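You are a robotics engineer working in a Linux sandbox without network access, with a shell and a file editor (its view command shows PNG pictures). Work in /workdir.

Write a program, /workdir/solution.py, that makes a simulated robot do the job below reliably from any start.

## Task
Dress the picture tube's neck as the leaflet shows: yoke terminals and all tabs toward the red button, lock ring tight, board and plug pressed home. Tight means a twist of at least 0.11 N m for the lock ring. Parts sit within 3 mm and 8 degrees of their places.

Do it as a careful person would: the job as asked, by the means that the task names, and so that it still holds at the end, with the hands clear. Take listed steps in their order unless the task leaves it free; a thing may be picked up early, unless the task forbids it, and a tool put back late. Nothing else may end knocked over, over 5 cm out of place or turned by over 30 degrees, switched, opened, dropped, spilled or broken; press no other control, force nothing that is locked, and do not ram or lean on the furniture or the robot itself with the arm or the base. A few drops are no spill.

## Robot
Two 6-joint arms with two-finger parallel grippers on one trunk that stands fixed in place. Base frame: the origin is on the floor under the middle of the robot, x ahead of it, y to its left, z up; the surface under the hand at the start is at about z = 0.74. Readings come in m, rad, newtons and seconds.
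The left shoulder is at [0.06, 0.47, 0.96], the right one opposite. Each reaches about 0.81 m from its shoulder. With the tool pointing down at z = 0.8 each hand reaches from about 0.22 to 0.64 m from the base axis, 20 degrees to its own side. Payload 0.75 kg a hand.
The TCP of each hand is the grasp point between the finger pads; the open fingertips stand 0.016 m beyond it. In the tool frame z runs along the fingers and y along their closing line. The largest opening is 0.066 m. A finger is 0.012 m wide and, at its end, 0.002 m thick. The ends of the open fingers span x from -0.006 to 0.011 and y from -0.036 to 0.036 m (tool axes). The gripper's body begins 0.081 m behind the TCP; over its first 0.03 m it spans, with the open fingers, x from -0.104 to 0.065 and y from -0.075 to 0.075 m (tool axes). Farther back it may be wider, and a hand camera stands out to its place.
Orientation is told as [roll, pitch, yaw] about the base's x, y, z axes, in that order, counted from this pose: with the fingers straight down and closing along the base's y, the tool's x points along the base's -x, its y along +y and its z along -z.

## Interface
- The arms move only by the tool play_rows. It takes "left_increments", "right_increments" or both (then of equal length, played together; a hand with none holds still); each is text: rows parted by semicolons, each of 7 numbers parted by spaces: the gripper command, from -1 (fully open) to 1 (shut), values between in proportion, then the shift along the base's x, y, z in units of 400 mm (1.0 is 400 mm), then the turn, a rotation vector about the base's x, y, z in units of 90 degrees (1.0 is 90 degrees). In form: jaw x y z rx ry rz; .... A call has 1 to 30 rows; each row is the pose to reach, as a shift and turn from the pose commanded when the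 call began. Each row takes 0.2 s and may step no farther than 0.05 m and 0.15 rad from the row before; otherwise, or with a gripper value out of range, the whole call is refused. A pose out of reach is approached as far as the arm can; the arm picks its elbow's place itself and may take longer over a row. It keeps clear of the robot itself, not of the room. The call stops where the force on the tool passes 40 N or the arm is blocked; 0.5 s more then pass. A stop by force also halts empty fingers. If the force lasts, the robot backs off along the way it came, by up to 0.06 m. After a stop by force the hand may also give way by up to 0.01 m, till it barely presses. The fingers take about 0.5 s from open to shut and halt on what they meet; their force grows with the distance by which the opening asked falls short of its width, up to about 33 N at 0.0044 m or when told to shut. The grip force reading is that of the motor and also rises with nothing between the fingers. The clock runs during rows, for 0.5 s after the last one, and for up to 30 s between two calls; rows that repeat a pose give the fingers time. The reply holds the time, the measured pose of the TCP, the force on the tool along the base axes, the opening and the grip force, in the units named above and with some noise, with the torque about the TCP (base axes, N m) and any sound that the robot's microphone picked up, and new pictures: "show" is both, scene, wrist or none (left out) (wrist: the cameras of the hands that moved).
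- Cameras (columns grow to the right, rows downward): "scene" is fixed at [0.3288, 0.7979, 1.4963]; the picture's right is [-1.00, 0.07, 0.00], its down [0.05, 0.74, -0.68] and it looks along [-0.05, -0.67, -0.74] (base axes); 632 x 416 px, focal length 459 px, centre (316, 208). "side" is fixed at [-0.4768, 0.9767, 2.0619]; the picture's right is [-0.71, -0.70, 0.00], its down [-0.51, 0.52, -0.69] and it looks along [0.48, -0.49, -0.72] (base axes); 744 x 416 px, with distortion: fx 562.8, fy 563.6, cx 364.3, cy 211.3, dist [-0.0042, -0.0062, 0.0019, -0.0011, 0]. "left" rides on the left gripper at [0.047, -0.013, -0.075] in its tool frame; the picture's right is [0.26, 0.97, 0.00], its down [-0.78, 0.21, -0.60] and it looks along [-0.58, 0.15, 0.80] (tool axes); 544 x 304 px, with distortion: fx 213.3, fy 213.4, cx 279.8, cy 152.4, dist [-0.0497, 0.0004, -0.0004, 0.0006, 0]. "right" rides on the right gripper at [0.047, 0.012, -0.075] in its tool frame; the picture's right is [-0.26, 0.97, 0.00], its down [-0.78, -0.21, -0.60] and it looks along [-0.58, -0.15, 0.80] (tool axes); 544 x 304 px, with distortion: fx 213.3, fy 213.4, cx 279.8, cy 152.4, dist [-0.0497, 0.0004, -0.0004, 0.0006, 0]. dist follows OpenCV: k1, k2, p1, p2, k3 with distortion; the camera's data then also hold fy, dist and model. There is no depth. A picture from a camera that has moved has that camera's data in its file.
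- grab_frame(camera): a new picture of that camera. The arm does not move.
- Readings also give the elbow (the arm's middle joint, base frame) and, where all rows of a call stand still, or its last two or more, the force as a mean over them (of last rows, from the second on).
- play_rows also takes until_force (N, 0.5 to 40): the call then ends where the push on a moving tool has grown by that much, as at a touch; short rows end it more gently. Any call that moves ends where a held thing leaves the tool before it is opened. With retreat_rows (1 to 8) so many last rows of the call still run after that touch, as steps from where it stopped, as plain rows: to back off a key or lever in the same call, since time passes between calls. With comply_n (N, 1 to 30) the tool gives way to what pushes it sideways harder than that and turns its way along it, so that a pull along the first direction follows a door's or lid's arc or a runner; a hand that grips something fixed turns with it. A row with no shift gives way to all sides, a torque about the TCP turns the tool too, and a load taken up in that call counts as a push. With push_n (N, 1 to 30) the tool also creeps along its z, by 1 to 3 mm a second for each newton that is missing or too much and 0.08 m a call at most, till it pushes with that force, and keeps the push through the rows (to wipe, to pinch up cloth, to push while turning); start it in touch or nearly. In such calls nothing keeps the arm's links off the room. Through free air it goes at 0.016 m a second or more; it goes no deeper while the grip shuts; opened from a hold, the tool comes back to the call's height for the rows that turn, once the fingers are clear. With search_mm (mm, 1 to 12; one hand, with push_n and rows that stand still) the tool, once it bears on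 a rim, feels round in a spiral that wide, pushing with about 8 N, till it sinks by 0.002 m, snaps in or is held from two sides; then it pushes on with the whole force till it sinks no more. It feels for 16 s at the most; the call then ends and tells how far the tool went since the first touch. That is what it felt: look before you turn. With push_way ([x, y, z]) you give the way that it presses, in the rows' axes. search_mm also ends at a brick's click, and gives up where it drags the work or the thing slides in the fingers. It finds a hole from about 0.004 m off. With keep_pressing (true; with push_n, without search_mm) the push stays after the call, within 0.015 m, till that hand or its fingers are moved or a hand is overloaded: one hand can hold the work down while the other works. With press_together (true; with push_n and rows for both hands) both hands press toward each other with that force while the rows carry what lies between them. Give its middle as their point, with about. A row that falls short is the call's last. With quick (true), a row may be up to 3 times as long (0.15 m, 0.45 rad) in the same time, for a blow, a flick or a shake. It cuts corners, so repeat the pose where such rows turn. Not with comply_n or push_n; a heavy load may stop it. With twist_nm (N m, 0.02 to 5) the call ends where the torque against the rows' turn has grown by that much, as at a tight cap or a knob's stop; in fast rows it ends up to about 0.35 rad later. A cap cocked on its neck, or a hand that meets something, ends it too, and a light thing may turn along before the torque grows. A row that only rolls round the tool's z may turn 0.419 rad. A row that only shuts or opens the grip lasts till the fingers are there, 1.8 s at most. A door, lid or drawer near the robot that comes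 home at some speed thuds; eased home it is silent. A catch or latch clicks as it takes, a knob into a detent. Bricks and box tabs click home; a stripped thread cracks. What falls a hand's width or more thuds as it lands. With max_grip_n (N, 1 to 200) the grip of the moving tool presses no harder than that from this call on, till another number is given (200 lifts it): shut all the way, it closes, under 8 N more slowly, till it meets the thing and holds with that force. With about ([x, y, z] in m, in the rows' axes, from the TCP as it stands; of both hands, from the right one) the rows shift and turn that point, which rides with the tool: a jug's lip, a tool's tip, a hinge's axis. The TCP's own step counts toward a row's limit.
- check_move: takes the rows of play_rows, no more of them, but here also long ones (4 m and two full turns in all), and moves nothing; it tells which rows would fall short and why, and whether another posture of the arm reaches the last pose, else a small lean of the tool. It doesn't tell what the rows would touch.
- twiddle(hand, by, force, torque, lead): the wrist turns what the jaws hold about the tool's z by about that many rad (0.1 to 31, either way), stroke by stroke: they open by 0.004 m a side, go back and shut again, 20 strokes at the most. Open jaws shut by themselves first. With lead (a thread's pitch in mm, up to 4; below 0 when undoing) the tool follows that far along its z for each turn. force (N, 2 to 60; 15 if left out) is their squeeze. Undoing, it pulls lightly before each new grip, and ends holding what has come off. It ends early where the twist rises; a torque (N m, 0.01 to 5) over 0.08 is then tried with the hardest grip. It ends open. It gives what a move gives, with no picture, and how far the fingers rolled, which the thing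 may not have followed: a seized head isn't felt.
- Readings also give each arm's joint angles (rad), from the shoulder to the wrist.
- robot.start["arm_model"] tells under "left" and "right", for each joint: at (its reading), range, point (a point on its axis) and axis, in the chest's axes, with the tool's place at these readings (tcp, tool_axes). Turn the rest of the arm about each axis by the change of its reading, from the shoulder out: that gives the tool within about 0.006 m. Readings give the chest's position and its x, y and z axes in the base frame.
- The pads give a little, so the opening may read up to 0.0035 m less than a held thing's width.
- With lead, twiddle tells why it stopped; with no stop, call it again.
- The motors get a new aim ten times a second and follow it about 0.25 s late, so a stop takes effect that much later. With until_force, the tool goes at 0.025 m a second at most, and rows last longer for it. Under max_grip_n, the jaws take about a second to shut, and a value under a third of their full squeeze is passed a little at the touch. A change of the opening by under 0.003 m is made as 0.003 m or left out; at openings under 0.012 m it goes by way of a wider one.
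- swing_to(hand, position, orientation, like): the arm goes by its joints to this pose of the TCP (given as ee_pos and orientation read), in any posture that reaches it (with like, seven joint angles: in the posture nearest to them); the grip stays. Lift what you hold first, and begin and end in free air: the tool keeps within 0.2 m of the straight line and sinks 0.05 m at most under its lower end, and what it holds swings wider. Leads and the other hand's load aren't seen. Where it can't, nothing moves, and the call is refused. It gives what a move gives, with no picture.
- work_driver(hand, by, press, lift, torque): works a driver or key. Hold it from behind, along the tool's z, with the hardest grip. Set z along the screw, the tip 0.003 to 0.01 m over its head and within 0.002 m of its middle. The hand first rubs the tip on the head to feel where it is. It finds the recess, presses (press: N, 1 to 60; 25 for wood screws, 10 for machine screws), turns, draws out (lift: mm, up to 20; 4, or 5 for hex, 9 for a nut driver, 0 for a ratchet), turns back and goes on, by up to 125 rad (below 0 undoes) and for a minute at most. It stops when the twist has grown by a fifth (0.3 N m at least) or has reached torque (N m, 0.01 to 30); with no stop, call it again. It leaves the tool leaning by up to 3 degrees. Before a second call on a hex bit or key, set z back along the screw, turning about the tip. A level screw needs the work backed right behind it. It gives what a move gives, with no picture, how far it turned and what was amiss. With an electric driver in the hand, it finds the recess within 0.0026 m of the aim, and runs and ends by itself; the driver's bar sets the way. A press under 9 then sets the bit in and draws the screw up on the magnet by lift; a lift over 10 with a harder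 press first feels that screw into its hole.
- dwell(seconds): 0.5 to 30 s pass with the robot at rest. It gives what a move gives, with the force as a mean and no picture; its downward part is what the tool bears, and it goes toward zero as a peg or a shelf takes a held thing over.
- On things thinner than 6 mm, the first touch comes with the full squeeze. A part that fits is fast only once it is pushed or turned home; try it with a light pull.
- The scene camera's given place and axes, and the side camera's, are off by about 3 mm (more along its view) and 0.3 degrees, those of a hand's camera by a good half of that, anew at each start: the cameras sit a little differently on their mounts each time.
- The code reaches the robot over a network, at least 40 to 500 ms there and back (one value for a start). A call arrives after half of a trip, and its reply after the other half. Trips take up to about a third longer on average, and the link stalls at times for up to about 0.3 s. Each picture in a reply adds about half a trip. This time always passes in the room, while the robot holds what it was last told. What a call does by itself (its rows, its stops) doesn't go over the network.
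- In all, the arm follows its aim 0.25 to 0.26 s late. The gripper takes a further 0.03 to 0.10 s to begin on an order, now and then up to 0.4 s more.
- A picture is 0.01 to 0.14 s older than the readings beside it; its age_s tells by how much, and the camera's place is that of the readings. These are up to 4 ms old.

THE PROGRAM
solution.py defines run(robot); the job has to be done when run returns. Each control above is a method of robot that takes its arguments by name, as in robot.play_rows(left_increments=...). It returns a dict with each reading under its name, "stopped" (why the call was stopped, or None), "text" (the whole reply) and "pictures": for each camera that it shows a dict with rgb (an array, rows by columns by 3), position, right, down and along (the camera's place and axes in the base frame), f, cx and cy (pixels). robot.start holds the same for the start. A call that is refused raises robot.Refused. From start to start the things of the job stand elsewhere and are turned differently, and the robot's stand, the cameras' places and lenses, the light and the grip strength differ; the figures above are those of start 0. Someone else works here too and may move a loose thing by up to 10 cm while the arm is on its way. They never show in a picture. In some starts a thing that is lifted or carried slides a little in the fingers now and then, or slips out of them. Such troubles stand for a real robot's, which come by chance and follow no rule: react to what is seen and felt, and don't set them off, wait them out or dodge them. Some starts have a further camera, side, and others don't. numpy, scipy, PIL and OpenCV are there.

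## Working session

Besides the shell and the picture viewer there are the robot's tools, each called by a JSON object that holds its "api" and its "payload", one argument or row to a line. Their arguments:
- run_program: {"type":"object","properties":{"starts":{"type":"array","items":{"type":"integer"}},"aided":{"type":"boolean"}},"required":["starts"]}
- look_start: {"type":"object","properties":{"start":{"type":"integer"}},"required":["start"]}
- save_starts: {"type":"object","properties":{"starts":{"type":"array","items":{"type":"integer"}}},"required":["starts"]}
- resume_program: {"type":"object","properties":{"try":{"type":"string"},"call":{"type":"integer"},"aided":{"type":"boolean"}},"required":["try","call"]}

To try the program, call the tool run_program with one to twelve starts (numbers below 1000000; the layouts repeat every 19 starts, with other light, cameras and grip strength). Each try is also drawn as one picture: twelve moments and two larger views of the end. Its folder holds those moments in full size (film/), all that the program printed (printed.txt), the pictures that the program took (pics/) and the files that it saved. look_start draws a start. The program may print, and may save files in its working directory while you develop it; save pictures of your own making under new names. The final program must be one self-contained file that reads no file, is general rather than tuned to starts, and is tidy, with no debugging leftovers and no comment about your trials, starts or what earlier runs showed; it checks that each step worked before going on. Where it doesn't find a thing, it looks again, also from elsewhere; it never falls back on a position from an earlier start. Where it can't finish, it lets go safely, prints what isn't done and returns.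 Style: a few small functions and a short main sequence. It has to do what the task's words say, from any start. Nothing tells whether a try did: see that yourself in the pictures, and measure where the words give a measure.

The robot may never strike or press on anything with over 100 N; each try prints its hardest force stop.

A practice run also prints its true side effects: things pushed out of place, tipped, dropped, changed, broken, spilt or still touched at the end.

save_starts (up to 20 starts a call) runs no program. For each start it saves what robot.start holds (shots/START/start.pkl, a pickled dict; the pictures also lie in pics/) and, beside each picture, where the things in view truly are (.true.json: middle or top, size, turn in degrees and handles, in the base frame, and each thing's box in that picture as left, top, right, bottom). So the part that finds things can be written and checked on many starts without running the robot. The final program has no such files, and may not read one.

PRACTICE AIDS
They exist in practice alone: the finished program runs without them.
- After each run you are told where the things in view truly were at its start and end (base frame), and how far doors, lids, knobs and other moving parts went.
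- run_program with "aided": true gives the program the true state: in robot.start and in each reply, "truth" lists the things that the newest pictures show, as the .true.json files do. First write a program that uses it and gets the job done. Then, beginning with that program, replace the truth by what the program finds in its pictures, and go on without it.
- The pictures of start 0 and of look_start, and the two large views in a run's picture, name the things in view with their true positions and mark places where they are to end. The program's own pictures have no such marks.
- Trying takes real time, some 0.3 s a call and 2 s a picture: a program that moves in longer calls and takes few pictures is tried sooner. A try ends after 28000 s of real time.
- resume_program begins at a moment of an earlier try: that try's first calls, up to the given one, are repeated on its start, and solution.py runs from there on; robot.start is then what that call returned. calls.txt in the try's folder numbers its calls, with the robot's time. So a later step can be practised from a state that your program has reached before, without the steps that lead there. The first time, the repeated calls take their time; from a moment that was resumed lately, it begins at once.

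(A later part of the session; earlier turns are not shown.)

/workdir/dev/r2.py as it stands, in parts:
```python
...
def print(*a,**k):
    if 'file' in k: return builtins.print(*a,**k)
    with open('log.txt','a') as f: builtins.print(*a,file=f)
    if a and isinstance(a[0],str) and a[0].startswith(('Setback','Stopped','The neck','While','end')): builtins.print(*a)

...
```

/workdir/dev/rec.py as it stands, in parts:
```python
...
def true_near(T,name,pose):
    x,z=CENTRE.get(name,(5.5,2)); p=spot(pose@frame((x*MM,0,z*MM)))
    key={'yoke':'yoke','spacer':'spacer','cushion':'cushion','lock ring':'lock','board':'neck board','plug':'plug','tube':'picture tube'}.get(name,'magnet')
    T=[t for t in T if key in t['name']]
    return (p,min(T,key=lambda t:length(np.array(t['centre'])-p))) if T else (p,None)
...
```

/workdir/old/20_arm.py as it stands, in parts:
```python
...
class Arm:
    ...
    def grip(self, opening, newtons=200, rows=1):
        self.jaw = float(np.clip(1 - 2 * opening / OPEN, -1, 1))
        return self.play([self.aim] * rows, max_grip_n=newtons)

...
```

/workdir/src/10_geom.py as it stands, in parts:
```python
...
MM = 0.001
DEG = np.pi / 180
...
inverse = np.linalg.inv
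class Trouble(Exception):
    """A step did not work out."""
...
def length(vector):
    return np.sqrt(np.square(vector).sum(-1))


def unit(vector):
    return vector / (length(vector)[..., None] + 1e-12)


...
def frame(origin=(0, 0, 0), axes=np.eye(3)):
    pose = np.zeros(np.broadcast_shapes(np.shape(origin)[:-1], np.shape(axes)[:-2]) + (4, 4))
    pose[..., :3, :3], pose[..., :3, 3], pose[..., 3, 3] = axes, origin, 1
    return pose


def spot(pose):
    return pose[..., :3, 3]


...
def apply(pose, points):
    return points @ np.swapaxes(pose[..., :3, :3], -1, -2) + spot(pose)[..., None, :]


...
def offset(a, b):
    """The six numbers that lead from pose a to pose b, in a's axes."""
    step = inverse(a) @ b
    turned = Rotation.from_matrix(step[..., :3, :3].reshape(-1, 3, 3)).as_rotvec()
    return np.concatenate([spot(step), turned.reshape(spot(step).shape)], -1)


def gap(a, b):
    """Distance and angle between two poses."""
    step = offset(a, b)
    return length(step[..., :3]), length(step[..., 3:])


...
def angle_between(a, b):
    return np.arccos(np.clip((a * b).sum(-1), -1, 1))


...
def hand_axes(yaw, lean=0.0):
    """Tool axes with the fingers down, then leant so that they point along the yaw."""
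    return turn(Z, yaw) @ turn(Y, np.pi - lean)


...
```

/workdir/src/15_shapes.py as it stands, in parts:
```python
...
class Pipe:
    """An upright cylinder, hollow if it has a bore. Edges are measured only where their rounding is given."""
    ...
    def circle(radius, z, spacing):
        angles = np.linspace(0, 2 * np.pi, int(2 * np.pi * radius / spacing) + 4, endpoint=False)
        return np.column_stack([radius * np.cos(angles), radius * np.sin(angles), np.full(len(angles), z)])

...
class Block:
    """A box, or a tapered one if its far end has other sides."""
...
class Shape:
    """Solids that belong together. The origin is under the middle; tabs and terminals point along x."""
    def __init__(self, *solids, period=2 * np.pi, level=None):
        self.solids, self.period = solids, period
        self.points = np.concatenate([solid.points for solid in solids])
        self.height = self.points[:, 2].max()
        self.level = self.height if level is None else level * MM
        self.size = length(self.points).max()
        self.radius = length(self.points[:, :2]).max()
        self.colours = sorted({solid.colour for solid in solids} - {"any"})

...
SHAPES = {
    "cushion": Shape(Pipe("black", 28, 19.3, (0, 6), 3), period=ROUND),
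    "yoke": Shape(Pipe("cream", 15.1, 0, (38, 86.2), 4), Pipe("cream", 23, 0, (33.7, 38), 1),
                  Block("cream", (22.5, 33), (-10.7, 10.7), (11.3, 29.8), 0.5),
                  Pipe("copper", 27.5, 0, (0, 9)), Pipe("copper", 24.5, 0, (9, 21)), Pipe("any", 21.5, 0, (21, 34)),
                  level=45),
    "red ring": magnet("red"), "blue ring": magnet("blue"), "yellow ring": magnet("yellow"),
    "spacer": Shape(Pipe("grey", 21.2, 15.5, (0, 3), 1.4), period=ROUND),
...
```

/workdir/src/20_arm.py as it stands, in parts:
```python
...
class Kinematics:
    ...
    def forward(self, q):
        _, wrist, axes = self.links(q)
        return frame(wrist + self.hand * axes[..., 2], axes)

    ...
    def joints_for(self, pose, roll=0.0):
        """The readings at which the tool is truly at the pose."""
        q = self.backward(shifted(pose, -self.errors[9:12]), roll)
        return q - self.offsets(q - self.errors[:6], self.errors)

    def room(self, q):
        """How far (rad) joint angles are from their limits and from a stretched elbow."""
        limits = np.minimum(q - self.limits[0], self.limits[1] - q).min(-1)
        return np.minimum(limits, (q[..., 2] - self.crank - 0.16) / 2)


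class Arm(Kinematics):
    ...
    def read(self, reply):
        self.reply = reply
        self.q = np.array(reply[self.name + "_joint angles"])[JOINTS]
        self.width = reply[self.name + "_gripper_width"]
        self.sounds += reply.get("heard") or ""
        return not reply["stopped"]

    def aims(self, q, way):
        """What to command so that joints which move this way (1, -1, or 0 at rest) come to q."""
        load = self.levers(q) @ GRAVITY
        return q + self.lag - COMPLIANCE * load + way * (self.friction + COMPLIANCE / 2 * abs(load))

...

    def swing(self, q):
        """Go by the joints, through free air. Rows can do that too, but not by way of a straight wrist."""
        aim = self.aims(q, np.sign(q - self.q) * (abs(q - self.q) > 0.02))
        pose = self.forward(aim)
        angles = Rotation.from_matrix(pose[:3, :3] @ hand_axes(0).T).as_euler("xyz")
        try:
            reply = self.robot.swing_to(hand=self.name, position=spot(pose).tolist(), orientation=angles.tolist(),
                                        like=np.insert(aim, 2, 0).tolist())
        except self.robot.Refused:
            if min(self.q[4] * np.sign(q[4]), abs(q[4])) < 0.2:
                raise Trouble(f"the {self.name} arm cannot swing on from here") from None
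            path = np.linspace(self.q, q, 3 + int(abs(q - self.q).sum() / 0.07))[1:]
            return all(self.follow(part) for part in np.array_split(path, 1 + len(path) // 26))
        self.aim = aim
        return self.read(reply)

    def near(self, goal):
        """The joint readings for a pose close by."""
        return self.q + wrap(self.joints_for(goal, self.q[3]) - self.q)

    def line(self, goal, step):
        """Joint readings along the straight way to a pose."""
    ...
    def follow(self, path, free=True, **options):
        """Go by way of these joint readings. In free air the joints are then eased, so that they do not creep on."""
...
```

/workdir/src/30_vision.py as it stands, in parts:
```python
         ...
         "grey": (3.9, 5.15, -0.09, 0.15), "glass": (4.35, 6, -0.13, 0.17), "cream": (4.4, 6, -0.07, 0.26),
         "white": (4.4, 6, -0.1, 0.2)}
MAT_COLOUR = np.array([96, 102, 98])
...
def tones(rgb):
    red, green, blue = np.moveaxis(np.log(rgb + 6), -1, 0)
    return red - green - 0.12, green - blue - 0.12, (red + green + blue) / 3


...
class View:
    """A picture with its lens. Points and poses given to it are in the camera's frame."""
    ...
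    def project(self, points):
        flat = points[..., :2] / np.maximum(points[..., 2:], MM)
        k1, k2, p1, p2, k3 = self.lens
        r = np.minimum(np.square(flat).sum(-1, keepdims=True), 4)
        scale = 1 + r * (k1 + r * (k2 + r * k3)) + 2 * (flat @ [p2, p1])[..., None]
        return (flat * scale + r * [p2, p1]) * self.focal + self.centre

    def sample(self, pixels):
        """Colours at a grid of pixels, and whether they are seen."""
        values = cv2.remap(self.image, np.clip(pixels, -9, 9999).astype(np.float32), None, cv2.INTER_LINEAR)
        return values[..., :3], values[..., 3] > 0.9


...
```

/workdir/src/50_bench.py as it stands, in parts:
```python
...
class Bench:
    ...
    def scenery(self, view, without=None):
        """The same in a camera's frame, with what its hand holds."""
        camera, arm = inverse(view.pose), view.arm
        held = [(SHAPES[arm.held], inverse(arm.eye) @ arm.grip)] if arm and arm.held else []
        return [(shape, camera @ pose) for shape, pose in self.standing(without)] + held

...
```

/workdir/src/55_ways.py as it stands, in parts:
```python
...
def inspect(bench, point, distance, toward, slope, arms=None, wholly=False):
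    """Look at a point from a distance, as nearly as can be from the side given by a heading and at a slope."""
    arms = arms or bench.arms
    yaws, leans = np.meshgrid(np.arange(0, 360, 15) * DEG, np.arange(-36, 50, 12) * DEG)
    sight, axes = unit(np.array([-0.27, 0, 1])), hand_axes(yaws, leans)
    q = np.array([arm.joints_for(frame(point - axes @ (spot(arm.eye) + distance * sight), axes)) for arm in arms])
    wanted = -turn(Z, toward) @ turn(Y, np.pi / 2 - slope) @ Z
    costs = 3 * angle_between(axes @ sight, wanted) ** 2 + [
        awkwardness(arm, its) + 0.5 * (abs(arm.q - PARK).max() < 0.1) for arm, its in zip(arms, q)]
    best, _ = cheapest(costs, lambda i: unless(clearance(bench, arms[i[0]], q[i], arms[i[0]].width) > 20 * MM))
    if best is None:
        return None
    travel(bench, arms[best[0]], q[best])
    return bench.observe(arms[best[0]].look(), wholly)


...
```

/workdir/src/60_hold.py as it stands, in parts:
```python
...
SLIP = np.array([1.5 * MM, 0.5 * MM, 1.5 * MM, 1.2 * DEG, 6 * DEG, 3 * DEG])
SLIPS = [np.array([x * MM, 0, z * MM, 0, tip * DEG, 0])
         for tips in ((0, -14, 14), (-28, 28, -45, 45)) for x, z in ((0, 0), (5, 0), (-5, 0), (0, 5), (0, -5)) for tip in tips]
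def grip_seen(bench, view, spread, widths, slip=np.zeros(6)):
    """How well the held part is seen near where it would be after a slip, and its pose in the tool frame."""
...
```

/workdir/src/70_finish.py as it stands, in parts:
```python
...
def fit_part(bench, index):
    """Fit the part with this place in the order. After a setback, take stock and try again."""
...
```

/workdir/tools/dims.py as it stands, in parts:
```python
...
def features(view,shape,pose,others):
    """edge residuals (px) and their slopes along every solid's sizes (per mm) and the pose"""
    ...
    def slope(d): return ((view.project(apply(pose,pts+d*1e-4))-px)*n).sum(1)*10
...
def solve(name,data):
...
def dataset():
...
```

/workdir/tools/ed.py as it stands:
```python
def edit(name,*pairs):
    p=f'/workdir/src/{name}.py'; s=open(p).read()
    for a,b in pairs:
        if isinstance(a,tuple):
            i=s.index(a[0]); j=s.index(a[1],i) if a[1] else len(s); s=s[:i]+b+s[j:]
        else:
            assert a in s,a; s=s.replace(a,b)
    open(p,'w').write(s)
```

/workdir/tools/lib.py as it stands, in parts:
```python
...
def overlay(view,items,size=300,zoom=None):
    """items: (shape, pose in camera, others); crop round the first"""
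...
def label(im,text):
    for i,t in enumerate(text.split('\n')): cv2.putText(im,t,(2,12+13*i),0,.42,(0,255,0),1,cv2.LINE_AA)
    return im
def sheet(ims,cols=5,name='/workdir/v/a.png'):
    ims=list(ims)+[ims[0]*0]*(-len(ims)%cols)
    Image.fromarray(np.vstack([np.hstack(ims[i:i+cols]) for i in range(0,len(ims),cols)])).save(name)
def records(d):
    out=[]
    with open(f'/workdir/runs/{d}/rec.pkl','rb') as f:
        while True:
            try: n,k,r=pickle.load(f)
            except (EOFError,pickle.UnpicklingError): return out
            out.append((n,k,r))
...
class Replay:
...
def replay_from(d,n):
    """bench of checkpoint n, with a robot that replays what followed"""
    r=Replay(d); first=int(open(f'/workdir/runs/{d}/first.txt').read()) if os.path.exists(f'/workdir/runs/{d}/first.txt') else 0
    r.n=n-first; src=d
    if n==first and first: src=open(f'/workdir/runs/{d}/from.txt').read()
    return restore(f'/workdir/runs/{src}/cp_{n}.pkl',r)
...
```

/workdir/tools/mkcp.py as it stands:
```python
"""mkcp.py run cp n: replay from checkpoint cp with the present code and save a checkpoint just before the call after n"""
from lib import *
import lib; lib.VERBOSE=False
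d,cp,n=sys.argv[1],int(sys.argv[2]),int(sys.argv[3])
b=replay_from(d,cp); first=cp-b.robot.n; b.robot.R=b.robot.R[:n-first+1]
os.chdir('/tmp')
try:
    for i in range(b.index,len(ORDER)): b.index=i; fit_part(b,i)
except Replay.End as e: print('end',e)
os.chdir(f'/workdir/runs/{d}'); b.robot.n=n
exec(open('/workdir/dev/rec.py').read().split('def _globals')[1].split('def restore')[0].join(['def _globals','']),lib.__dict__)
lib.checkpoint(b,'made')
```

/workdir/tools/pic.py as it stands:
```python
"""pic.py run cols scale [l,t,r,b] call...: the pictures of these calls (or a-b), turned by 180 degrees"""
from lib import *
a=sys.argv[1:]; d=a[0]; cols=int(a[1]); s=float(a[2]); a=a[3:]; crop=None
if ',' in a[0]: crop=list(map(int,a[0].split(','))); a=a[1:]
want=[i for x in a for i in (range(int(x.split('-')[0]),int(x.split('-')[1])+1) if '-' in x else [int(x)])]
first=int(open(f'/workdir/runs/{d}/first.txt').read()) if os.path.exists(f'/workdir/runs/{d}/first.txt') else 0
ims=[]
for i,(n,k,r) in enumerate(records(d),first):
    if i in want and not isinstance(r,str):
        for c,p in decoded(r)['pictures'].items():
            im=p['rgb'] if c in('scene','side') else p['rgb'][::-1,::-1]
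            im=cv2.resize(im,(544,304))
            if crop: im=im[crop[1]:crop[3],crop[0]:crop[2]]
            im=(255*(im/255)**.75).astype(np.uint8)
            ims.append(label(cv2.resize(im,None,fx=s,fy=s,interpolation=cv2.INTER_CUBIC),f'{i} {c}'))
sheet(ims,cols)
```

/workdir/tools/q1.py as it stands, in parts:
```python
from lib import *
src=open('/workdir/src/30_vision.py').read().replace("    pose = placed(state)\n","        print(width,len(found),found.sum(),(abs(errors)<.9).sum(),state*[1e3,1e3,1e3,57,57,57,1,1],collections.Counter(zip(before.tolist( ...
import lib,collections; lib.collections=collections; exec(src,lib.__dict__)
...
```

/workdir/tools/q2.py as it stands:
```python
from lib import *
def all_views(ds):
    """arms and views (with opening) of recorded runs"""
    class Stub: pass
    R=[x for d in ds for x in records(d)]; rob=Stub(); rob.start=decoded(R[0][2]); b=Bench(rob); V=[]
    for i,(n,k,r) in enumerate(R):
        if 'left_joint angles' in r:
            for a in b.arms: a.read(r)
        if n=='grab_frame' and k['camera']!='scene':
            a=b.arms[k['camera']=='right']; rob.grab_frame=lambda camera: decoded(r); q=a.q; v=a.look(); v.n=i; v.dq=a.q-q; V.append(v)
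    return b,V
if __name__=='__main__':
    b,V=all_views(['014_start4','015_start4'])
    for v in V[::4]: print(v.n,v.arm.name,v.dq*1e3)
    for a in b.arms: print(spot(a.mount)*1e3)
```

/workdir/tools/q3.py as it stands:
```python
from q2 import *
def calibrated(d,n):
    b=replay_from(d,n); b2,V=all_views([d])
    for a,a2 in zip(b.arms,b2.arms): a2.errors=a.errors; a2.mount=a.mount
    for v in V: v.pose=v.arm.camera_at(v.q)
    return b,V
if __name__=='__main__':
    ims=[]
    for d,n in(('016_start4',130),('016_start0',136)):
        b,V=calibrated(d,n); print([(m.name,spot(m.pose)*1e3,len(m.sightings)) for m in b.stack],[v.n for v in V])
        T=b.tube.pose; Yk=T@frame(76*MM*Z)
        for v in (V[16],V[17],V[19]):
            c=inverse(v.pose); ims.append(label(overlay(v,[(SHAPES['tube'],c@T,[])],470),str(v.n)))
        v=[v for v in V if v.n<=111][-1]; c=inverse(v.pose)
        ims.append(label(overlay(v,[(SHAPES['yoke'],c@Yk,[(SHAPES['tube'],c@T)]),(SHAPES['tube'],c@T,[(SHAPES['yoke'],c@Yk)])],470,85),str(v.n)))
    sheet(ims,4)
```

```bash
cd /workdir
cat > /tmp/e.py <<'E'
exec(open('tools/ed.py').read())
edit('20_arm',
 (("    def swing(self, q):","    def near(self"),'''    def swing(self, q):
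        """Go by the joints, through free air. Rows can do that too, but not by way of a straight wrist."""
        aim = self.aims(q, np.sign(q - self.q) * (abs(q - self.q) > 0.02))
        pose = self.forward(aim)
        angles = Rotation.from_matrix(pose[:3, :3] @ hand_axes(0).T).as_euler("xyz")
        try:
            reply = self.robot.swing_to(hand=self.name, position=spot(pose).tolist(), orientation=angles.tolist(),
                                        like=np.insert(aim, 2, 0).tolist())
        except self.robot.Refused:
            path = np.linspace(self.q, q, 3 + int(abs(q - self.q).sum() / 0.07))[1:]
            straight = np.flatnonzero(abs(path[:, 4]) < 0.2)
            if not len(straight) and q[4] * self.q[4] > 0:
                return all(self.follow(part) for part in np.array_split(path, 1 + len(path) // 26))
            stops = [path[i] for i in (straight[0] - 1, straight[-1] + 1) if 0 < i < len(path) - 1] if len(straight) else []
            if not stops:
                raise Trouble(f"the {self.name} arm cannot swing on from here") from None
            return all(self.swing(stop) for stop in stops + [q])
        self.aim = aim
        return self.read(reply)

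'''),
 ("return np.minimum(limits, (q[..., 2] - self.crank - 0.16) / 2)","return np.minimum(limits, np.minimum((q[..., 2] - self.crank - 0.16) / 2, 2.85 - q[..., 2]))"),
 ("from a stretched elbow.","from a stretched or folded elbow."))
edit('55_ways',
 (("    arms = arms or bench.arms\n","    wanted = -turn"),'''    arms = arms or bench.arms
    yaws, leans, farther = np.meshgrid(np.arange(0, 360, 15) * DEG, np.arange(-36, 50, 12) * DEG, [0, 0.03, 0.06, 0.1])
    sight, axes = unit(np.array([-0.27, 0, 1])), hand_axes(yaws, leans)
    q = np.array([arm.joints_for(frame(point, axes) @ frame(-spot(arm.eye) - np.multiply.outer(distance + farther, sight)))
                  for arm in arms])
'''),
 ("costs = 3 * angle_between(axes @ sight, wanted) ** 2 + [","costs = 3 * angle_between(axes @ sight, wanted) ** 2 + 6 * farther + ["),
 ("Look at a point from a distance, as nearly as can be from the side given by a heading and at a slope.","Look at a point, as nearly as can be from this distance, from the side given by a heading and at a slope."))
E
python3 /tmp/e.py; cd tools; cat > y1.py <<'E'
from lib import *
import lib; lib.VERBOSE=False
R=records('044_start1')
for i in range(94,135):
    n,k,r=R[i]
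    if isinstance(r,str): continue
    T=r.get('truth') or []; T=T['things'] if isinstance(T,dict) else T
    print(i,n[:5],[(t['centre'],t['yaw'],t['tilt']) for t in T if 'yoke' in t['name']],r.get('left_orientation'),r.get('left_gripper_width'),r.get('right_gripper_width'))
E
python3 y1.py | head -30; grep -A22 'checkpoint 94' ../runs/044_start1/log.txt | cut -c1-200
```

```text
94 grab_ [([0.478, 0.297, 0.791], -19.0, 0)] None None None
95 play_ [([0.478, 0.297, 0.791], -19.0, 0)] [0.035, -0.658, 0.04] 0.0438 0.066
96 swing [([0.478, 0.297, 0.791], -19.0, 0)] [-0.149, -0.731, 0.316] 0.0438 0.066
97 swing [([0.478, 0.297, 0.791], -19.0, 0)] [-0.056, -0.089, -0.82] 0.0438 0.066
98 grab_ [([0.478, 0.297, 0.791], -19.0, 0)] None None None
99 play_ [([0.478, 0.297, 0.791], -19.0, 0)] [-0.058, -0.085, -0.817] 0.0438 0.066
100 play_ [([0.478, 0.297, 0.791], -19.0, 0)] [-0.059, -0.082, -0.815] 0.0438 0.066
101 play_ [([0.478, 0.297, 0.791], -19.0, 0)] [-0.054, -0.089, -0.812] 0.0438 0.066
102 play_ [([0.478, 0.297, 0.791], -19.0, 0)] [-0.063, -0.086, -0.812] 0.0438 0.066
103 grab_ [([0.478, 0.297, 0.791], -19.0, 0)] None None None
104 play_ [([0.478, 0.297, 0.791], -19.0, 0)] [-0.058, -0.086, -0.812] 0.0438 0.066
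105 play_ [([0.478, 0.297, 0.791], -19.0, 0)] [-0.056, -0.098, -0.817] 0.0438 0.066
106 play_ [([0.478, 0.297, 0.791], -18.0, 0)] [-0.056, -0.094, -0.81] 0.0287 0.066
107 play_ [([0.474, 0.3, 0.833], -18.0, 0)] [-0.058, -0.091, -0.811] 0.0287 0.066
108 grab_ [([0.474, 0.3, 0.833], -18.0, 0)] None None None
109 swing [([0.465, 0.165, 1.062], -81.0, 13)] [0.084, 0.014, -1.941] 0.0287 0.066
110 swing [([0.417, 0.095, 0.983], -91.0, 12)] [-0.064, 0.056, -2.11] 0.0287 0.066
111 play_ [([0.421, 0.1, 0.979], -90.0, 12)] [-0.063, 0.059, -2.101] 0.0287 0.066
112 grab_ [([0.421, 0.1, 0.979], -90.0, 12)] None None None
113 play_ [([0.422, 0.097, 0.963], -90.0, 12)] [-0.059, 0.052, -2.096] 0.0287 0.066
114 play_ [([0.422, 0.097, 0.964], -90.0, 12)] [-0.056, 0.054, -2.096] 0.0287 0.066
115 play_ [([0.421, 0.097, 0.961], -90.0, 12)] [-0.057, 0.054, -2.096] 0.0287 0.066
116 play_ [([0.42, 0.098, 0.963], -90.0, 12)] [-0.061, 0.052, -2.094] 0.0287 0.066
117 play_ [([0.422, 0.098, 0.965], -90.0, 12)] [-0.054, 0.056, -2.098] 0.0287 0.066
118 play_ [([0.422, 0.098, 0.965], -90.0, 11)] [-0.054, 0.049, -2.094] 0.0287 0.066
119 play_ [([0.419, 0.098, 0.962], -90.0, 12)] [-0.068, 0.056, -2.1] 0.0287 0.066
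120 play_ [([0.423, 0.097, 0.964], -90.0, 11)] [-0.049, 0.049, -2.096] 0.0287 0.066
121 grab_ [([0.423, 0.097, 0.964], -90.0, 11)] None None None
122 play_ [([0.422, 0.099, 0.967], -90.0, 12)] [-0.052, 0.054, -2.094] 0.0287 0.066
123 play_ [([0.42, 0.098, 0.962], -90.0, 12)] [-0.063, 0.056, -2.1] 0.0287 0.066
== checkpoint 94 yoke cpu 59
yoke left cost 0.01 lean 8 True [ 0.34  0.48  1.68  0.12  0.92 -0.55] cpu 59 183.4
   mark [-0.06 -0.12  1.08 -0.42  0.13  0.07] True 0.9
   mark [-0.06  0.38  0.03 -0.02  0.04  0.05] True 0.83
   width 0.0287 0.03 27.9 [ 0.44 -0.17 -0.36 -0.05  0.01 -0.24]
   grip [0.6  0.62 0.31 0.16 0.15 0.66 0.06 0.6  0.25 0.54 0.62 0.29 0.11 0.62 0.27 0.17 0.31 0.04 0.   0.   0.17 0.   0.   0.   0.   0.05 0.   0.   0.29 0.07 0.   0.   0.07 0.   0.   0.  ] [-9.11 -0.
   grip [0.78 0.65] [ 0.  0.  0.  0.  0. -0.] 0.0287
   miss [ 0.66 -1.25  0.33 -0.33 -0.02 -0.04] shift [-0. -0. -0.]
   miss [-1.49  1.81  0.33  0.51  0.36  0.  ] shift [-0. -0. -0.]
Setback: the left arm does not get to its place.
   grip [0.79 0.6 ] [ 0.  0.  0.  0.  0. -0.] 0.0287
   miss [-0.7  -2.08  0.79 -0.07 -0.    0.39] shift [-0. -0. -0.]
   grip [0.79 0.61] [ 0.  0.  0.  0.  0. -0.] 0.0287
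   miss [-0.9  -0.95 -0.95 -0.17  0.16  0.22] shift [-0. -0. -0.]
   miss [-0.16  4.58  0.54  0.09  0.01 -0.26] shift [0.09 3.32 0.18]
   miss [ 0.53  0.85 -2.16  0.16  0.05 -0.17] shift [1.15 2.51 0.06]
   miss [ 0.17  0.68 -0.13  0.07 -0.02 -0.02] shift [0.87 2.32 0.06]
   entered [ 2.81  3.64 -8.48  2.54 -3.01 -9.9 ] share 0.65 tipped 10.5 [3.5, -4.6, -0.3]
   down [-4.83 -6.12  3.83  0.01  0.41  0.18] -63.6 [-4.1, 4.8, -1.6]
   seated [0.   0.   0.91] tilt 0.6 spin -0.3 [0.84 0.9 ]
== checkpoint 164 red ring cpu 65
red ring left cost 0.00 lean 8 True [ 0.45  0.3   2.33 -0.13  0.45  0.6 ] cpu 65 299.9
   mark [-0.03  0.02 -0.09 -0.15  0.8   0.23] True 0.96
```

```bash
cd /workdir/tools; python3 pic.py 044_start1 2 1.3 108 112 > /dev/null; cp ../v/a.png ../v/b.png; grep -h -A6 'checkpoint.*yoke' ../runs/044_start{4,7}/log.txt | cut -c1-300; grep -m1 -A6 'checkpoint 94' ../runs/044_start1/log.txt | tail -2 | cut -c150-400
```

```text
== checkpoint 90 yoke cpu 59
yoke left cost 0.00 lean 8 True [ 0.13  0.23  2.11  0.05  0.66 -0.45] cpu 59 172.4
   mark [ 0.23 -0.33  1.79 -0.45 -0.08 -0.09] True 0.98
   mark [ 0.18  0.2   0.05  0.02  0.02 -0.41] True 0.91
   width 0.0288 0.03 29.2 [ 0.09 -0.23  0.81  0.1   0.06  0.13]
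   grip [0.78 0.84] [ 0.43 -0.24  0.46  0.06 -0.86 -0.63] 0.0288
   grip [1.13 0.98] [-0.  0.  0.  0. -0. -0.] 0.0288
--
== checkpoint 92 yoke cpu 57
yoke left cost 0.00 lean 8 True [-0.11  0.27  2.04  0.11  0.69 -0.27] cpu 57 183.9
   mark [-0.62 -1.38  1.08 -0.76  0.21 -0.98] True 0.88
   mark [-0.07 -0.23 -0.01  0.07 -0.01 -3.25] True 0.9
   width 0.0294 0.03 33.1 [-1.6  -0.31 -0.45 -0.08 -0.25  0.57]
   grip [0.81 0.9 ] [-0.6   0.36 -0.72  0.37  0.48 -0.14] 0.0294
   grip [1.09 0.99] [-0. -0.  0.  0.  0. -0.] 0.0294
0.29 0.07 0.   0.   0.07 0.   0.   0.  ] [-9.11 -0.42  4.22 -0.64 12.06  0.65] 0.0287
```

View /workdir/v/b.png

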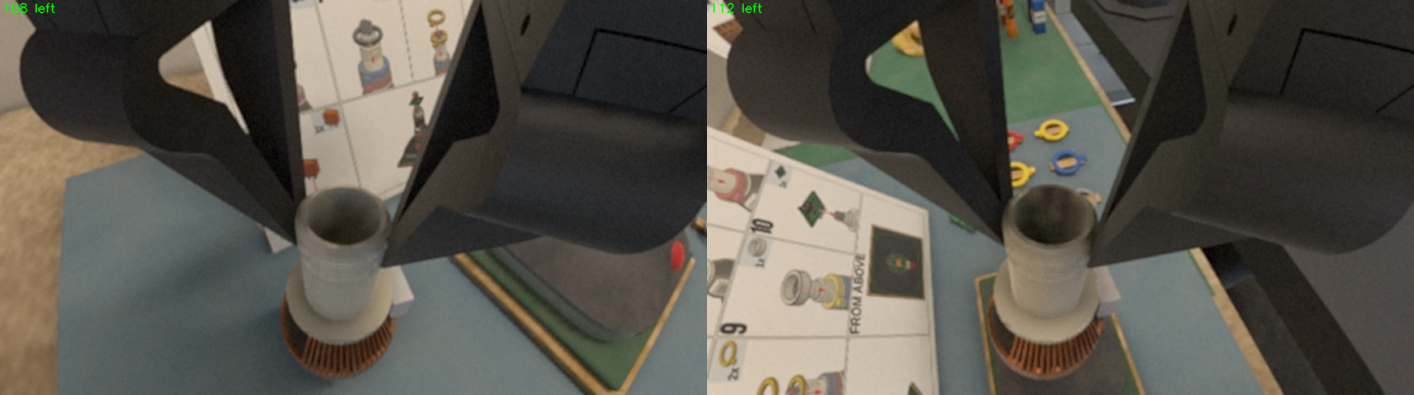

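```bash
cd /workdir/tools; cat > gs.py <<'E'
"""collect in-hand views (view, grip before, held name, scenery) of old runs for offline tests"""
from lib import *
import lib; lib.VERBOSE=False
out=[]
_f=feel_grip
def f(bench,arm,fresh=False):
    look=arm.look
    def l():
        v=look(); T=bench.robot.R[bench.robot.n][2].get('truth'); T=T['things'] if isinstance(T,dict) else T
        out.append(dict(d=D,n=bench.robot.n,fresh=fresh,name=arm.held,grip=arm.grip.copy(),pose=arm.pose,eye=arm.eye,width=arm.width,image=v.image.astype(np.float16),focal=v.focal,centre=v.centre,lens=v.lens,vpose=v.pose,
          truth=true_near(T,arm.held,arm.pose@arm.grip) if T else None)); return v
    arm.look=l
    try: return _f(bench,arm,fresh)
    finally: del arm.look
lib.feel_grip=f
import io,contextlib
for D in sys.argv[2:]:
    for cp in sorted(int(x.split('_')[-1][:-4]) for x in glob.glob(f'/workdir/runs/{D}/cp_*.pkl')):
        b=replay_from(D,cp)
        try:
            with contextlib.redirect_stdout(io.StringIO()): fit_part(b,b.index)
        except (Replay.End,Trouble,Lost) as e: pass
        print(D,cp,len(out),flush=True)
pickle.dump(out,open(sys.argv[1],'wb'))
E
cat > y2.py <<'E'
from lib import *
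import lib; lib.VERBOSE=False
b=replay_from('044_start1',94); b.robot.R=b.robot.R[:109]
class Got(Exception): pass
def f(bench,arm,fresh=False): raise Got()
lib.feel_grip=f
try: fit_part(b,1)
except Got: pass
arm=b.arms[0]; v=arm.look(); ims=[]
for slip in (SLIPS[0],SLIPS[4],SLIPS[1]):
    s,g=grip_seen(b,v,SLIP,(5,3,2,2),slip); print(s,offset(inverse(arm.grip),inverse(g))*[1e3,1e3,1e3,57,57,57])
    ims.append(overlay(v,[(SHAPES['yoke'],inverse(arm.eye)@g,b.scenery(v)[:-1])],500))
sheet(ims,3)
E
python3 y2.py
```

```text
yoke left cost 0.01 lean 8 True [ 0.34  0.48  1.68  0.12  0.92 -0.55] cpu 1 183.4
   mark [-0.06 -0.12  1.08 -0.42  0.13  0.07] True 0.9
   mark [-0.06  0.38  0.03 -0.02  0.04  0.05] True 0.83
   width 0.0287 0.03 27.9 [ 0.44 -0.17 -0.36 -0.05  0.01 -0.24]
0.625 [ 0.91  0.23 -1.02  0.36 -1.09  1.42]
0.6587301587301587 [-9.11 -0.42  4.22 -0.64 12.06  0.65]
0.3106796116504854 [-3.94 -0.16  0.26 -3.78 16.11  2.67]
```

View /workdir/v/a.png

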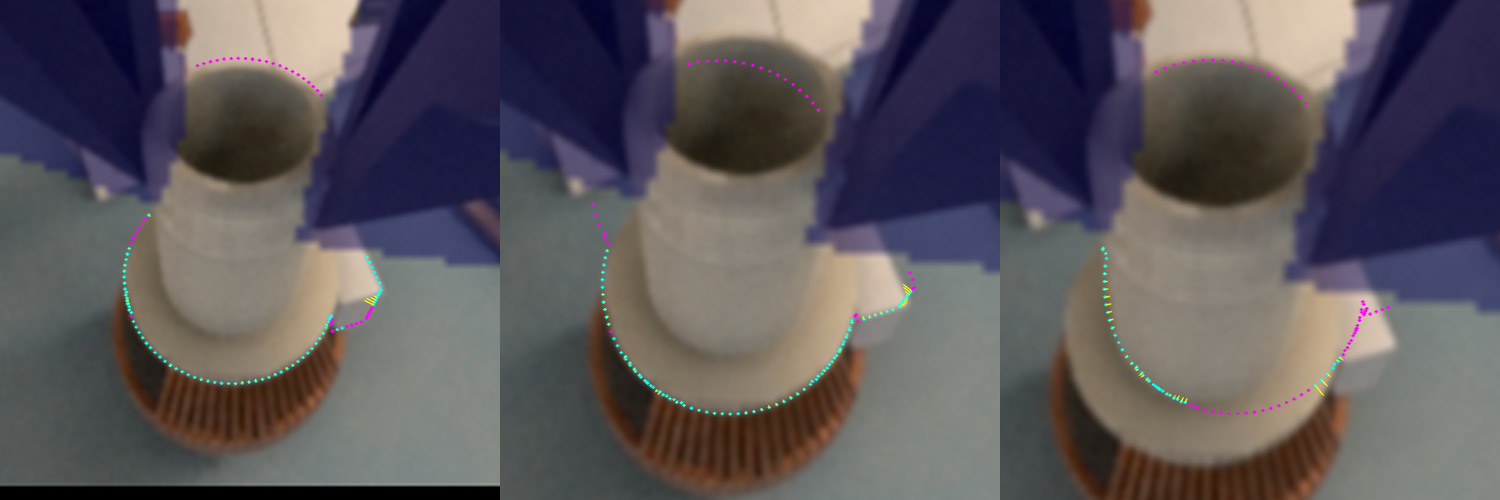

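```bash
cd /workdir/tools; (python3 gs.py /tmp/g1.pkl 044_start1 044_start7 > /tmp/g1.txt 2>&1 &) ; python3 gs.py /tmp/g4.pkl 044_start4 2>&1 | tail -3; sleep 20; tail -3 /tmp/g1.txt; cat dims.py | head -60
```

```text
044_start4 720 27
044_start4 788 28
044_start4 845 28
044_start7 290 22
044_start7 318 24
044_start7 384 24
from q3 import *
def features(view,shape,pose,others):
    """edge residuals (px) and their slopes along every solid's sizes (per mm) and the pose"""
    pts,lower,circ,px,n,a,b=expected_edges(view,shape,pose,others)
    if len(pts)<12: return None
    sh,ok=find_edges(view,px,n,a,b,4); pts,px,n,a,b,sh=(v[ok] for v in(pts,px,n,a,b,sh))
    if len(pts)<12: return None
    def slope(d): return ((view.project(apply(pose,pts+d*1e-4))-px)*n).sum(1)*10
    S=[s for s in shape.solids if s.rounding is not None]
    own=np.argmin([abs(s.distance(pts)) for s in S],0); cols={}; r=length(pts[:,:2]); rad=unit(pts*[1,1,0])
    for i,s in enumerate(S):
        m=own==i; t=(s.rounding*.45+.2)*MM; k=f'{i}{s.colour[:3]}.'
        zl=abs(pts[:,2]-s.low)<np.minimum(t,abs(pts[:,2]-s.high)); zh=(abs(pts[:,2]-s.high)<t)&~zl
        cols[k+'low']=slope(Z)*(m&zl); cols[k+'high']=slope(Z)*(m&zh)
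        if isinstance(s,Pipe):
            o=abs(r-s.radius)<abs(r-s.bore); cols[k+'R']=slope(rad)*(m&o); cols[k+'bore']=slope(rad)*(m&~o)
        else:
            lo,hi=s.corners.reshape(-1,3).min(0),s.corners.reshape(-1,3).max(0)
            for ax,nm in((0,'x'),(1,'y')):
                e=np.eye(3)[ax]; L=m&(abs(pts[:,ax]-lo[ax])<t); H=m&(abs(pts[:,ax]-hi[ax])<t)
                if abs(lo[ax]+hi[ax])<1e-6: cols[k+nm]=slope(e)*(1.*H-L)
                else: cols[k+nm+'0']=slope(e)*L; cols[k+nm+'1']=slope(e)*H
    out=1.*np.isin(a,shape.colours)-np.isin(b,shape.colours)
    return sh,cols,np.column_stack([slope(X),slope(Y),slope(Z),slope(np.cross(Z,pts)*17.45),out])
def solve(name,data):
    keys=sorted({k for _,_,(sh,c,_) in data for k in c}); insts=sorted({i for i,_,_ in data}); nv=len(data); N=len(keys)+4*len(insts)+3*nv
    A=[];y=[]
    for vi,(inst,v,(sh,c,P)) in enumerate(data):
        J=np.zeros((len(sh),N))
        for k in c: J[:,keys.index(k)]=c[k]
        o=len(keys)+4*insts.index(inst); J[:,o:o+4]=P[:,[0,1,3,4]]; o=len(keys)+4*len(insts)+3*vi; J[:,o:o+3]=P[:,:3]; A.append(J); y.append(sh)
    A=np.vstack(A);y=np.concatenate(y); pr=np.r_[[1/2]*len(keys),[1/2,1/2,1/3,1/.1]*len(insts),[1/.25]*3*nv]*3; w=np.ones(len(y))
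    for _ in range(8):
        H=(A*w[:,None]).T@A+np.diag(pr**2)*.25; x=np.linalg.solve(H,A.T@(w*y)); e=y-A@x; w=1/(1+(e/.5)**2)
    sd=np.sqrt(np.diag(np.linalg.inv(H)))*1.5
    print(name,nv,'views, med res',np.median(abs(e)).round(2),'| '+' '.join(f'{k} {x[i]:+.2f}~{sd[i]:.1f}' for i,k in enumerate(keys) if sd[i]<1.2),'| swell',x[len(keys)+3:len(keys)+4*len(insts):4])
def dataset():
    out=[]
    for d,n,s in(('019_start0',165,0),('019_start3',154,3),('019_start4',141,4)):
        b,V=calibrated(d,n); TP=true_poses(s); y=[P for n_,P in TP if n_=='yoke'][0]
        near=[m for m in b.loose if m.name=='cushion'][0]; c=[P for n_,P in TP if n_=='cushion'][0]
        for m in b.loose+b.stack:
            if m.name=='yoke': m.pose=upright([*(spot(m.pose)[:2] if s!=3 else spot(y)[:2]+spot(near.pose)[:2]-spot(c)[:2]),MAT],heading(y))
            elif m.name!='plug': m.pose=upright([*spot(m.pose)[:2],.756 if m.name in ON_RESTS else MAT],heading(m.pose))
        out.append((s,b,V))
    return out
if __name__=='__main__':
    D={}
    for s,b,V in dataset():
        for j,m in enumerate(b.loose+b.stack):
            for v in V:
                if length(spot(v.pose)-m.middle)<(.33 if m.name=='tube' else .23):
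                    f=features(v,m.shape,inverse(v.pose)@m.pose,b.scenery(v,m))
                    if f: D.setdefault(m.name if m.name[-4:]!='ring' or m.name=='lock ring' else m.name,[]).append(((s,j),v,f))
    for k,v in D.items(): solve(k,v)
```

```bash
cd /workdir/tools; cat > gl.py <<'E'
from lib import *
import lib; lib.VERBOSE=False
class O: pass
def load(*files):
    out=[]
    for f in files:
        for e in pickle.load(open(f,'rb')):
            v=View.__new__(View); v.image=e['image'].astype(np.float32); v.focal,v.centre,v.lens,v.pose=e['focal'],e['centre'],e['lens'],e['vpose']
            a=O(); a.eye,a.grip,a.held,a.pose,a.width=e['eye'],e['grip'],e['name'],e['pose'],e['width']; v.arm=a; v.q=None; e['view']=v; out.append(e)
    return out
class B:
    def scenery(s,v): return [None]
SC=[1e3,1e3,1e3,57,57,57]
E
cat > y3.py <<'E'
from gl import *
E=[e for e in load('/tmp/g1.pkl','/tmp/g4.pkl') if e['name']=='yoke']; ims=[]
for e in E:
    if not e['fresh']: continue
    v=e['view']; s,g=grip_seen(B(),v,SLIP,(5,3,2,2)); P=inverse(e['eye'])@g
    c=v.project(apply(P,SHAPES['yoke'].points)); mid=(c.min(0)+c.max(0))/2; k=3.4
    M=np.array([[-k,0,260+k*mid[0]],[0,-k,300+k*mid[1]]])
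    im=cv2.warpAffine((255*np.clip(v.image[...,:3]/235,0,1)**.7).astype(np.uint8),M,(520,600),flags=cv2.INTER_CUBIC)
    for r,z,col in((13.3,86,(0,255,0)),(15.1,84,(0,255,255)),(27.5,0,(255,0,0)),(27.5,3,(255,255,0)),(15,38,(255,0,255))):
        for p in v.project(apply(P,Pipe.circle(r*MM,z*MM,3*MM))): cv2.circle(im,tuple((M@[*p,1]*4).astype(int)),4,col,-1,cv2.LINE_AA,2)
    ims.append(label(im,f"{e['d']} {e['n']} {s:.2f}"))
    for nm,p in(('bore',(0,0,86)),('sleeve',(0,0,60))):
        px=v.project(apply(P,np.array([p])*MM)); print(nm,np.array(tones(v.sample(px[None])[0][0,0])))
sheet(ims,3)
E
python3 y3.py
```

```text
bore [0.   0.14 3.48]
sleeve [-0.06 -0.04  4.48]
bore [0.04 0.16 4.01]
sleeve [-0.    0.06  4.77]
bore [0.05 0.28 3.72]
sleeve [0.02 0.09 5.23]
```

View /workdir/v/a.png

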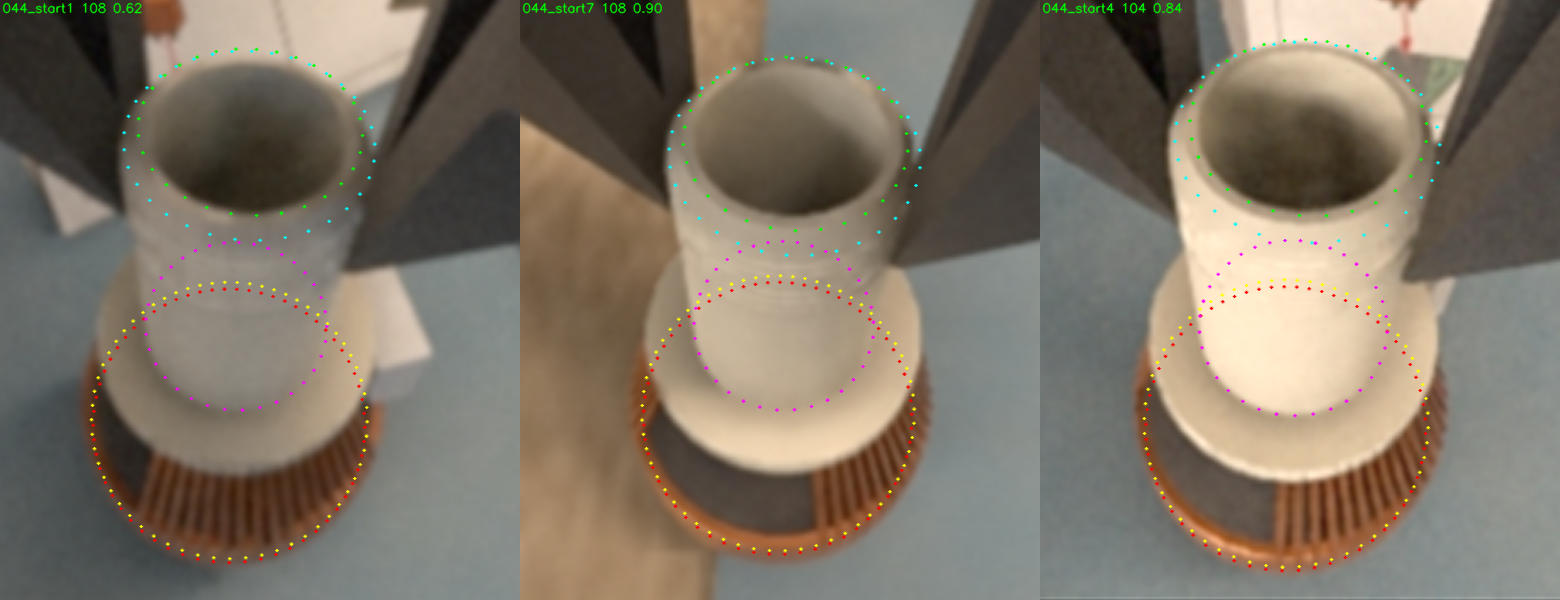

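```bash
cd /workdir; cat > /tmp/e.py <<'E'
exec(open('tools/ed.py').read())
edit('15_shapes',
 (('    "yoke": Shape(','    "red ring": magnet'),'''    "yoke": Shape(Pipe("cream", 15.1, 12.3, (72, 86.2), 1.5), Pipe("shade", 12.3, 0, (71, 72)),
                  Pipe("cream", 15.1, 0, (38, 71.9), 0), Pipe("cream", 23, 0, (33.7, 38), 1),
                  Block("cream", (22.5, 33), (-10.7, 10.7), (11.3, 29.8), 0.5), Pipe("copper", 29.7, 0, (0.5, 6), 2.5),
                  Pipe("copper", 25.5, 0, (0, 21)), Pipe("any", 21.5, 0, (21, 34)), level=45),
'''),
 ('- {"any"})','- {"any", "shade"})'))
edit('30_vision',('"white": (4.4, 6, -0.1, 0.2)}','"white": (4.4, 6, -0.1, 0.2), "shade": (0, 4.15, -1, 0.45)}'))
E
python3 /tmp/e.py; cd tools; cat q3.py | head -20; cat > y4.py <<'E'
from dims import *
import gl
D=[]
for s,b,V in dataset():
    for j,m in enumerate(b.loose+b.stack):
        for v in V:
            if m.name=='yoke' and length(spot(v.pose)-m.middle)<.3:
                f=features(v,m.shape,inverse(v.pose)@m.pose,b.scenery(v,m))
                if f: D.append(((s,j),v,f))
solve('table',D)
H=[]
for e in gl.load('/tmp/g1.pkl','/tmp/g4.pkl'):
    if e['name']=='yoke' and e['fresh']:
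        v=e['view']; H.append(((e['d'],0),v,features(v,SHAPES['yoke'],inverse(e['eye'])@e['grip'],[])))
solve('hand',H); solve('both',[((str(a),b),c,d) for (a,b),c,d in D+H])
E
python3 y4.py
```

```text
from q2 import *
def calibrated(d,n):
    b=replay_from(d,n); b2,V=all_views([d])
    for a,a2 in zip(b.arms,b2.arms): a2.errors=a.errors; a2.mount=a.mount
    for v in V: v.pose=v.arm.camera_at(v.q)
    return b,V
if __name__=='__main__':
    ims=[]
    for d,n in(('016_start4',130),('016_start0',136)):
        b,V=calibrated(d,n); print([(m.name,spot(m.pose)*1e3,len(m.sightings)) for m in b.stack],[v.n for v in V])
        T=b.tube.pose; Yk=T@frame(76*MM*Z)
        for v in (V[16],V[17],V[19]):
            c=inverse(v.pose); ims.append(label(overlay(v,[(SHAPES['tube'],c@T,[])],470),str(v.n)))
        v=[v for v in V if v.n<=111][-1]; c=inverse(v.pose)
        ims.append(label(overlay(v,[(SHAPES['yoke'],c@Yk,[(SHAPES['tube'],c@T)]),(SHAPES['tube'],c@T,[(SHAPES['yoke'],c@Yk)])],470,85),str(v.n)))
    sheet(ims,4)
table 30 views, med res 0.29 | 0cre.R +0.03~0.1 0cre.bore -1.19~0.1 0cre.high -0.91~0.1 0cre.low +0.86~0.7 1cre.R +0.04~0.1 1cre.high +0.54~0.5 2cre.R +0.11~0.1 2cre.high -0.17~0.2 2cre.low -0.24~0.1 3cre.high -0.08~0.2 3cre.low +0.10~0.2 3cre.x0 -0.37~0.2 3cre.x1 -0.18~0.1 3cre.y +0.06~0.1 4cop.R -0.68~0.1 4cop.high +4.61~0.3 4cop.low -1.96~0.1 | swell [-0.02  0.03 -0.01]
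hand 3 views, med res 0.33 | 0cre.R -1.56~0.8 0cre.bore -0.25~0.5 0cre.high -1.15~1.0 0cre.low +2.44~0.9 2cre.R +0.44~0.2 2cre.high -1.75~1.0 2cre.low -1.76~0.9 3cre.x1 -0.71~0.7 4cop.R -0.25~0.2 | swell [-0.03  0.03 -0.  ]
both 33 views, med res 0.32 | 0cre.R +0.03~0.1 0cre.bore -1.14~0.1 0cre.high -1.06~0.1 0cre.low +3.98~0.4 1cre.R +0.03~0.1 1cre.high +0.53~0.5 2cre.R +0.14~0.1 2cre.high -0.24~0.2 2cre.low -0.21~0.1 3cre.high -0.10~0.2 3cre.low +0.08~0.2 3cre.x0 -0.37~0.2 3cre.x1 -0.22~0.1 3cre.y +0.05~0.1 4cop.R -0.77~0.1 4cop.high +5.01~0.3 4cop.low -1.99~0.1 | swell [ 0.   -0.04  0.01 -0.03  0.06  0.01]
```

```bash
cd /workdir; cat > /tmp/e.py <<'E'
exec(open('tools/ed.py').read())
edit('15_shapes',
 ('Pipe("cream", 15.1, 12.3, (72, 86.2), 1.5), Pipe("shade", 12.3, 0, (71, 72))','Pipe("cream", 15.1, 11.6, (72, 85.5), 2), Pipe("shade", 11.6, 0, (71, 72))'),
 ('Pipe("copper", 29.7, 0, (0.5, 6), 2.5)','Pipe("copper", 29.2, 0, (0, 9), 1)'))
E
python3 /tmp/e.py; cd tools; python3 y4.py; cat > y5.py <<'E'
from gl import *
E=[e for e in load('/tmp/g1.pkl','/tmp/g4.pkl') if e['name']=='yoke']; ims=[]; G={}
for e in E:
    v=e['view']; G.setdefault(e['d'],e['grip']); v.arm.grip=G[e['d']]
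    F=[grip_seen(B(),v,SLIP,(5,3,2,2),s) for s in SLIPS[:15]]
    print(e['d'],e['n'],'old %.2f'%grip_seen(B(),v,SLIP/30,(2,))[0],offset(inverse(G[e['d']]),inverse(F[0][1]))*SC,' '.join('%.2f/%.0f'%(s,gap(g,F[0][1])[1]/DEG) for s,g in F))
    if e['fresh'] or len(ims)%2: ims.append(overlay(v,[(SHAPES['yoke'],inverse(e['eye'])@F[0][1],[])],400))
sheet(ims,3)
E
python3 y5.py
```

```text
table 30 views, med res 0.29 | 0cre.R +0.09~0.1 0cre.bore -0.60~0.1 0cre.high -0.10~0.1 0cre.low +0.54~0.6 1cre.R +0.04~0.1 1cre.high +0.39~0.6 2cre.R +0.11~0.1 2cre.high -0.17~0.2 2cre.low -0.25~0.1 3cre.high -0.08~0.2 3cre.low +0.11~0.2 3cre.x0 -0.37~0.2 3cre.x1 -0.18~0.1 3cre.y +0.06~0.1 4cop.R -0.38~0.1 4cop.high +2.44~0.3 4cop.low -0.89~0.1 | swell [-0.02  0.03 -0.01]
hand 3 views, med res 0.3 | 0cre.R -1.13~0.7 0cre.bore +0.14~0.5 0cre.high -0.38~0.9 0cre.low +2.65~0.9 2cre.R +0.37~0.2 2cre.high -1.45~1.0 2cre.low -1.47~0.9 3cre.x1 -0.70~0.7 4cop.R +0.01~0.2 | swell [-0.03  0.03 -0.01]
both 33 views, med res 0.3 | 0cre.R +0.09~0.1 0cre.bore -0.54~0.1 0cre.high -0.23~0.1 0cre.low +1.58~0.6 1cre.R +0.03~0.1 1cre.high +0.38~0.6 2cre.R +0.13~0.1 2cre.high -0.23~0.2 2cre.low -0.23~0.1 3cre.high -0.11~0.2 3cre.low +0.10~0.2 3cre.x0 -0.38~0.2 3cre.x1 -0.21~0.1 3cre.y +0.05~0.1 4cop.R -0.42~0.1 4cop.high +2.66~0.3 4cop.low -0.87~0.1 | swell [ 0.   -0.04  0.02 -0.02  0.06  0.  ]
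044_start1 108 old 0.61 [-0.53  0.21  2.4   0.41  1.49  2.22] 0.55/0 0.18/15 0.15/9 0.38/6 0.60/5 0.08/20 0.56/5 0.20/9 0.61/5 0.54/1 0.17/15 0.13/13 0.57/2 0.21/10 0.10/14
044_start1 112 old 0.61 [ 0.43 -0.3  -0.92 -0.35  0.08 -0.28] 0.60/0 0.55/8 0.09/14 0.37/6 0.50/4 0.11/12 0.60/2 0.12/24 0.33/10 0.59/0 0.47/8 0.17/10 0.62/0 0.39/4 0.10/15
044_start1 134 old 0.62 [ 0.3   0.16 -0.71 -0.01  0.24 -0.59] 0.61/0 0.59/5 0.08/13 0.58/4 0.60/4 0.09/11 0.64/3 0.07/17 0.37/8 0.60/0 0.59/7 0.15/10 0.63/0 0.34/6 0.10/15
044_start1 137 old 0.64 [ 0.11  0.4  -0.25  0.05  0.37 -0.67] 0.62/0 0.60/8 0.09/13 0.42/3 0.47/4 0.06/13 0.63/1 0.07/15 0.40/8 0.61/0 0.51/6 0.14/8 0.62/0 0.38/5 0.09/15
044_start7 108 old 0.71 [-0.85 -0.    0.12 -0.03  0.95  0.03] 0.74/0 0.15/13 0.72/0 0.78/1 0.78/1 0.17/13 0.69/1 0.18/9 0.71/0 0.78/0 0.23/7 0.73/1 0.69/0 0.18/10 0.78/0
044_start7 114 old 0.63 [-0.85 -0.11 -0.43 -0.15  0.9   0.07] 0.69/0 0.20/15 0.67/1 0.72/0 0.72/1 0.12/13 0.71/0 0.17/9 0.71/1 0.70/0 0.24/11 0.69/1 0.70/0 0.16/11 0.69/0
044_start7 116 old 0.63 [-0.86 -0.16 -0.58 -0.19  0.93  0.08] 0.69/0 0.19/15 0.67/1 0.72/0 0.71/0 0.16/9 0.68/0 0.17/10 0.69/1 0.69/0 0.22/12 0.67/1 0.70/0 0.17/11 0.66/1
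044_start4 104 old 0.57 [-0.62 -0.49  3.94 -0.32  0.84  0.05] 0.72/0 0.73/0 0.74/2 0.75/1 0.73/1 0.21/16 0.73/0 0.58/0 0.71/0 0.75/1 0.74/2 0.18/9 0.71/0 0.73/0 0.37/6
044_start4 110 old 0.66 [-1.25 -0.29  1.75 -0.08  1.43 -0.07] 0.77/0 0.21/14 0.60/2 0.77/2 0.43/4 0.14/18 0.70/1 0.29/6 0.79/0 0.77/2 0.15/11 0.69/3 0.79/0 0.21/16 0.73/2
044_start4 112 old 0.62 [-1.27 -0.29  1.96 -0.06  1.54 -0.09] 0.78/0 0.21/14 0.70/2 0.77/2 0.55/2 0.17/17 0.65/1 0.28/6 0.77/1 0.77/2 0.21/10 0.64/3 0.77/0 0.22/16 0.62/3
```

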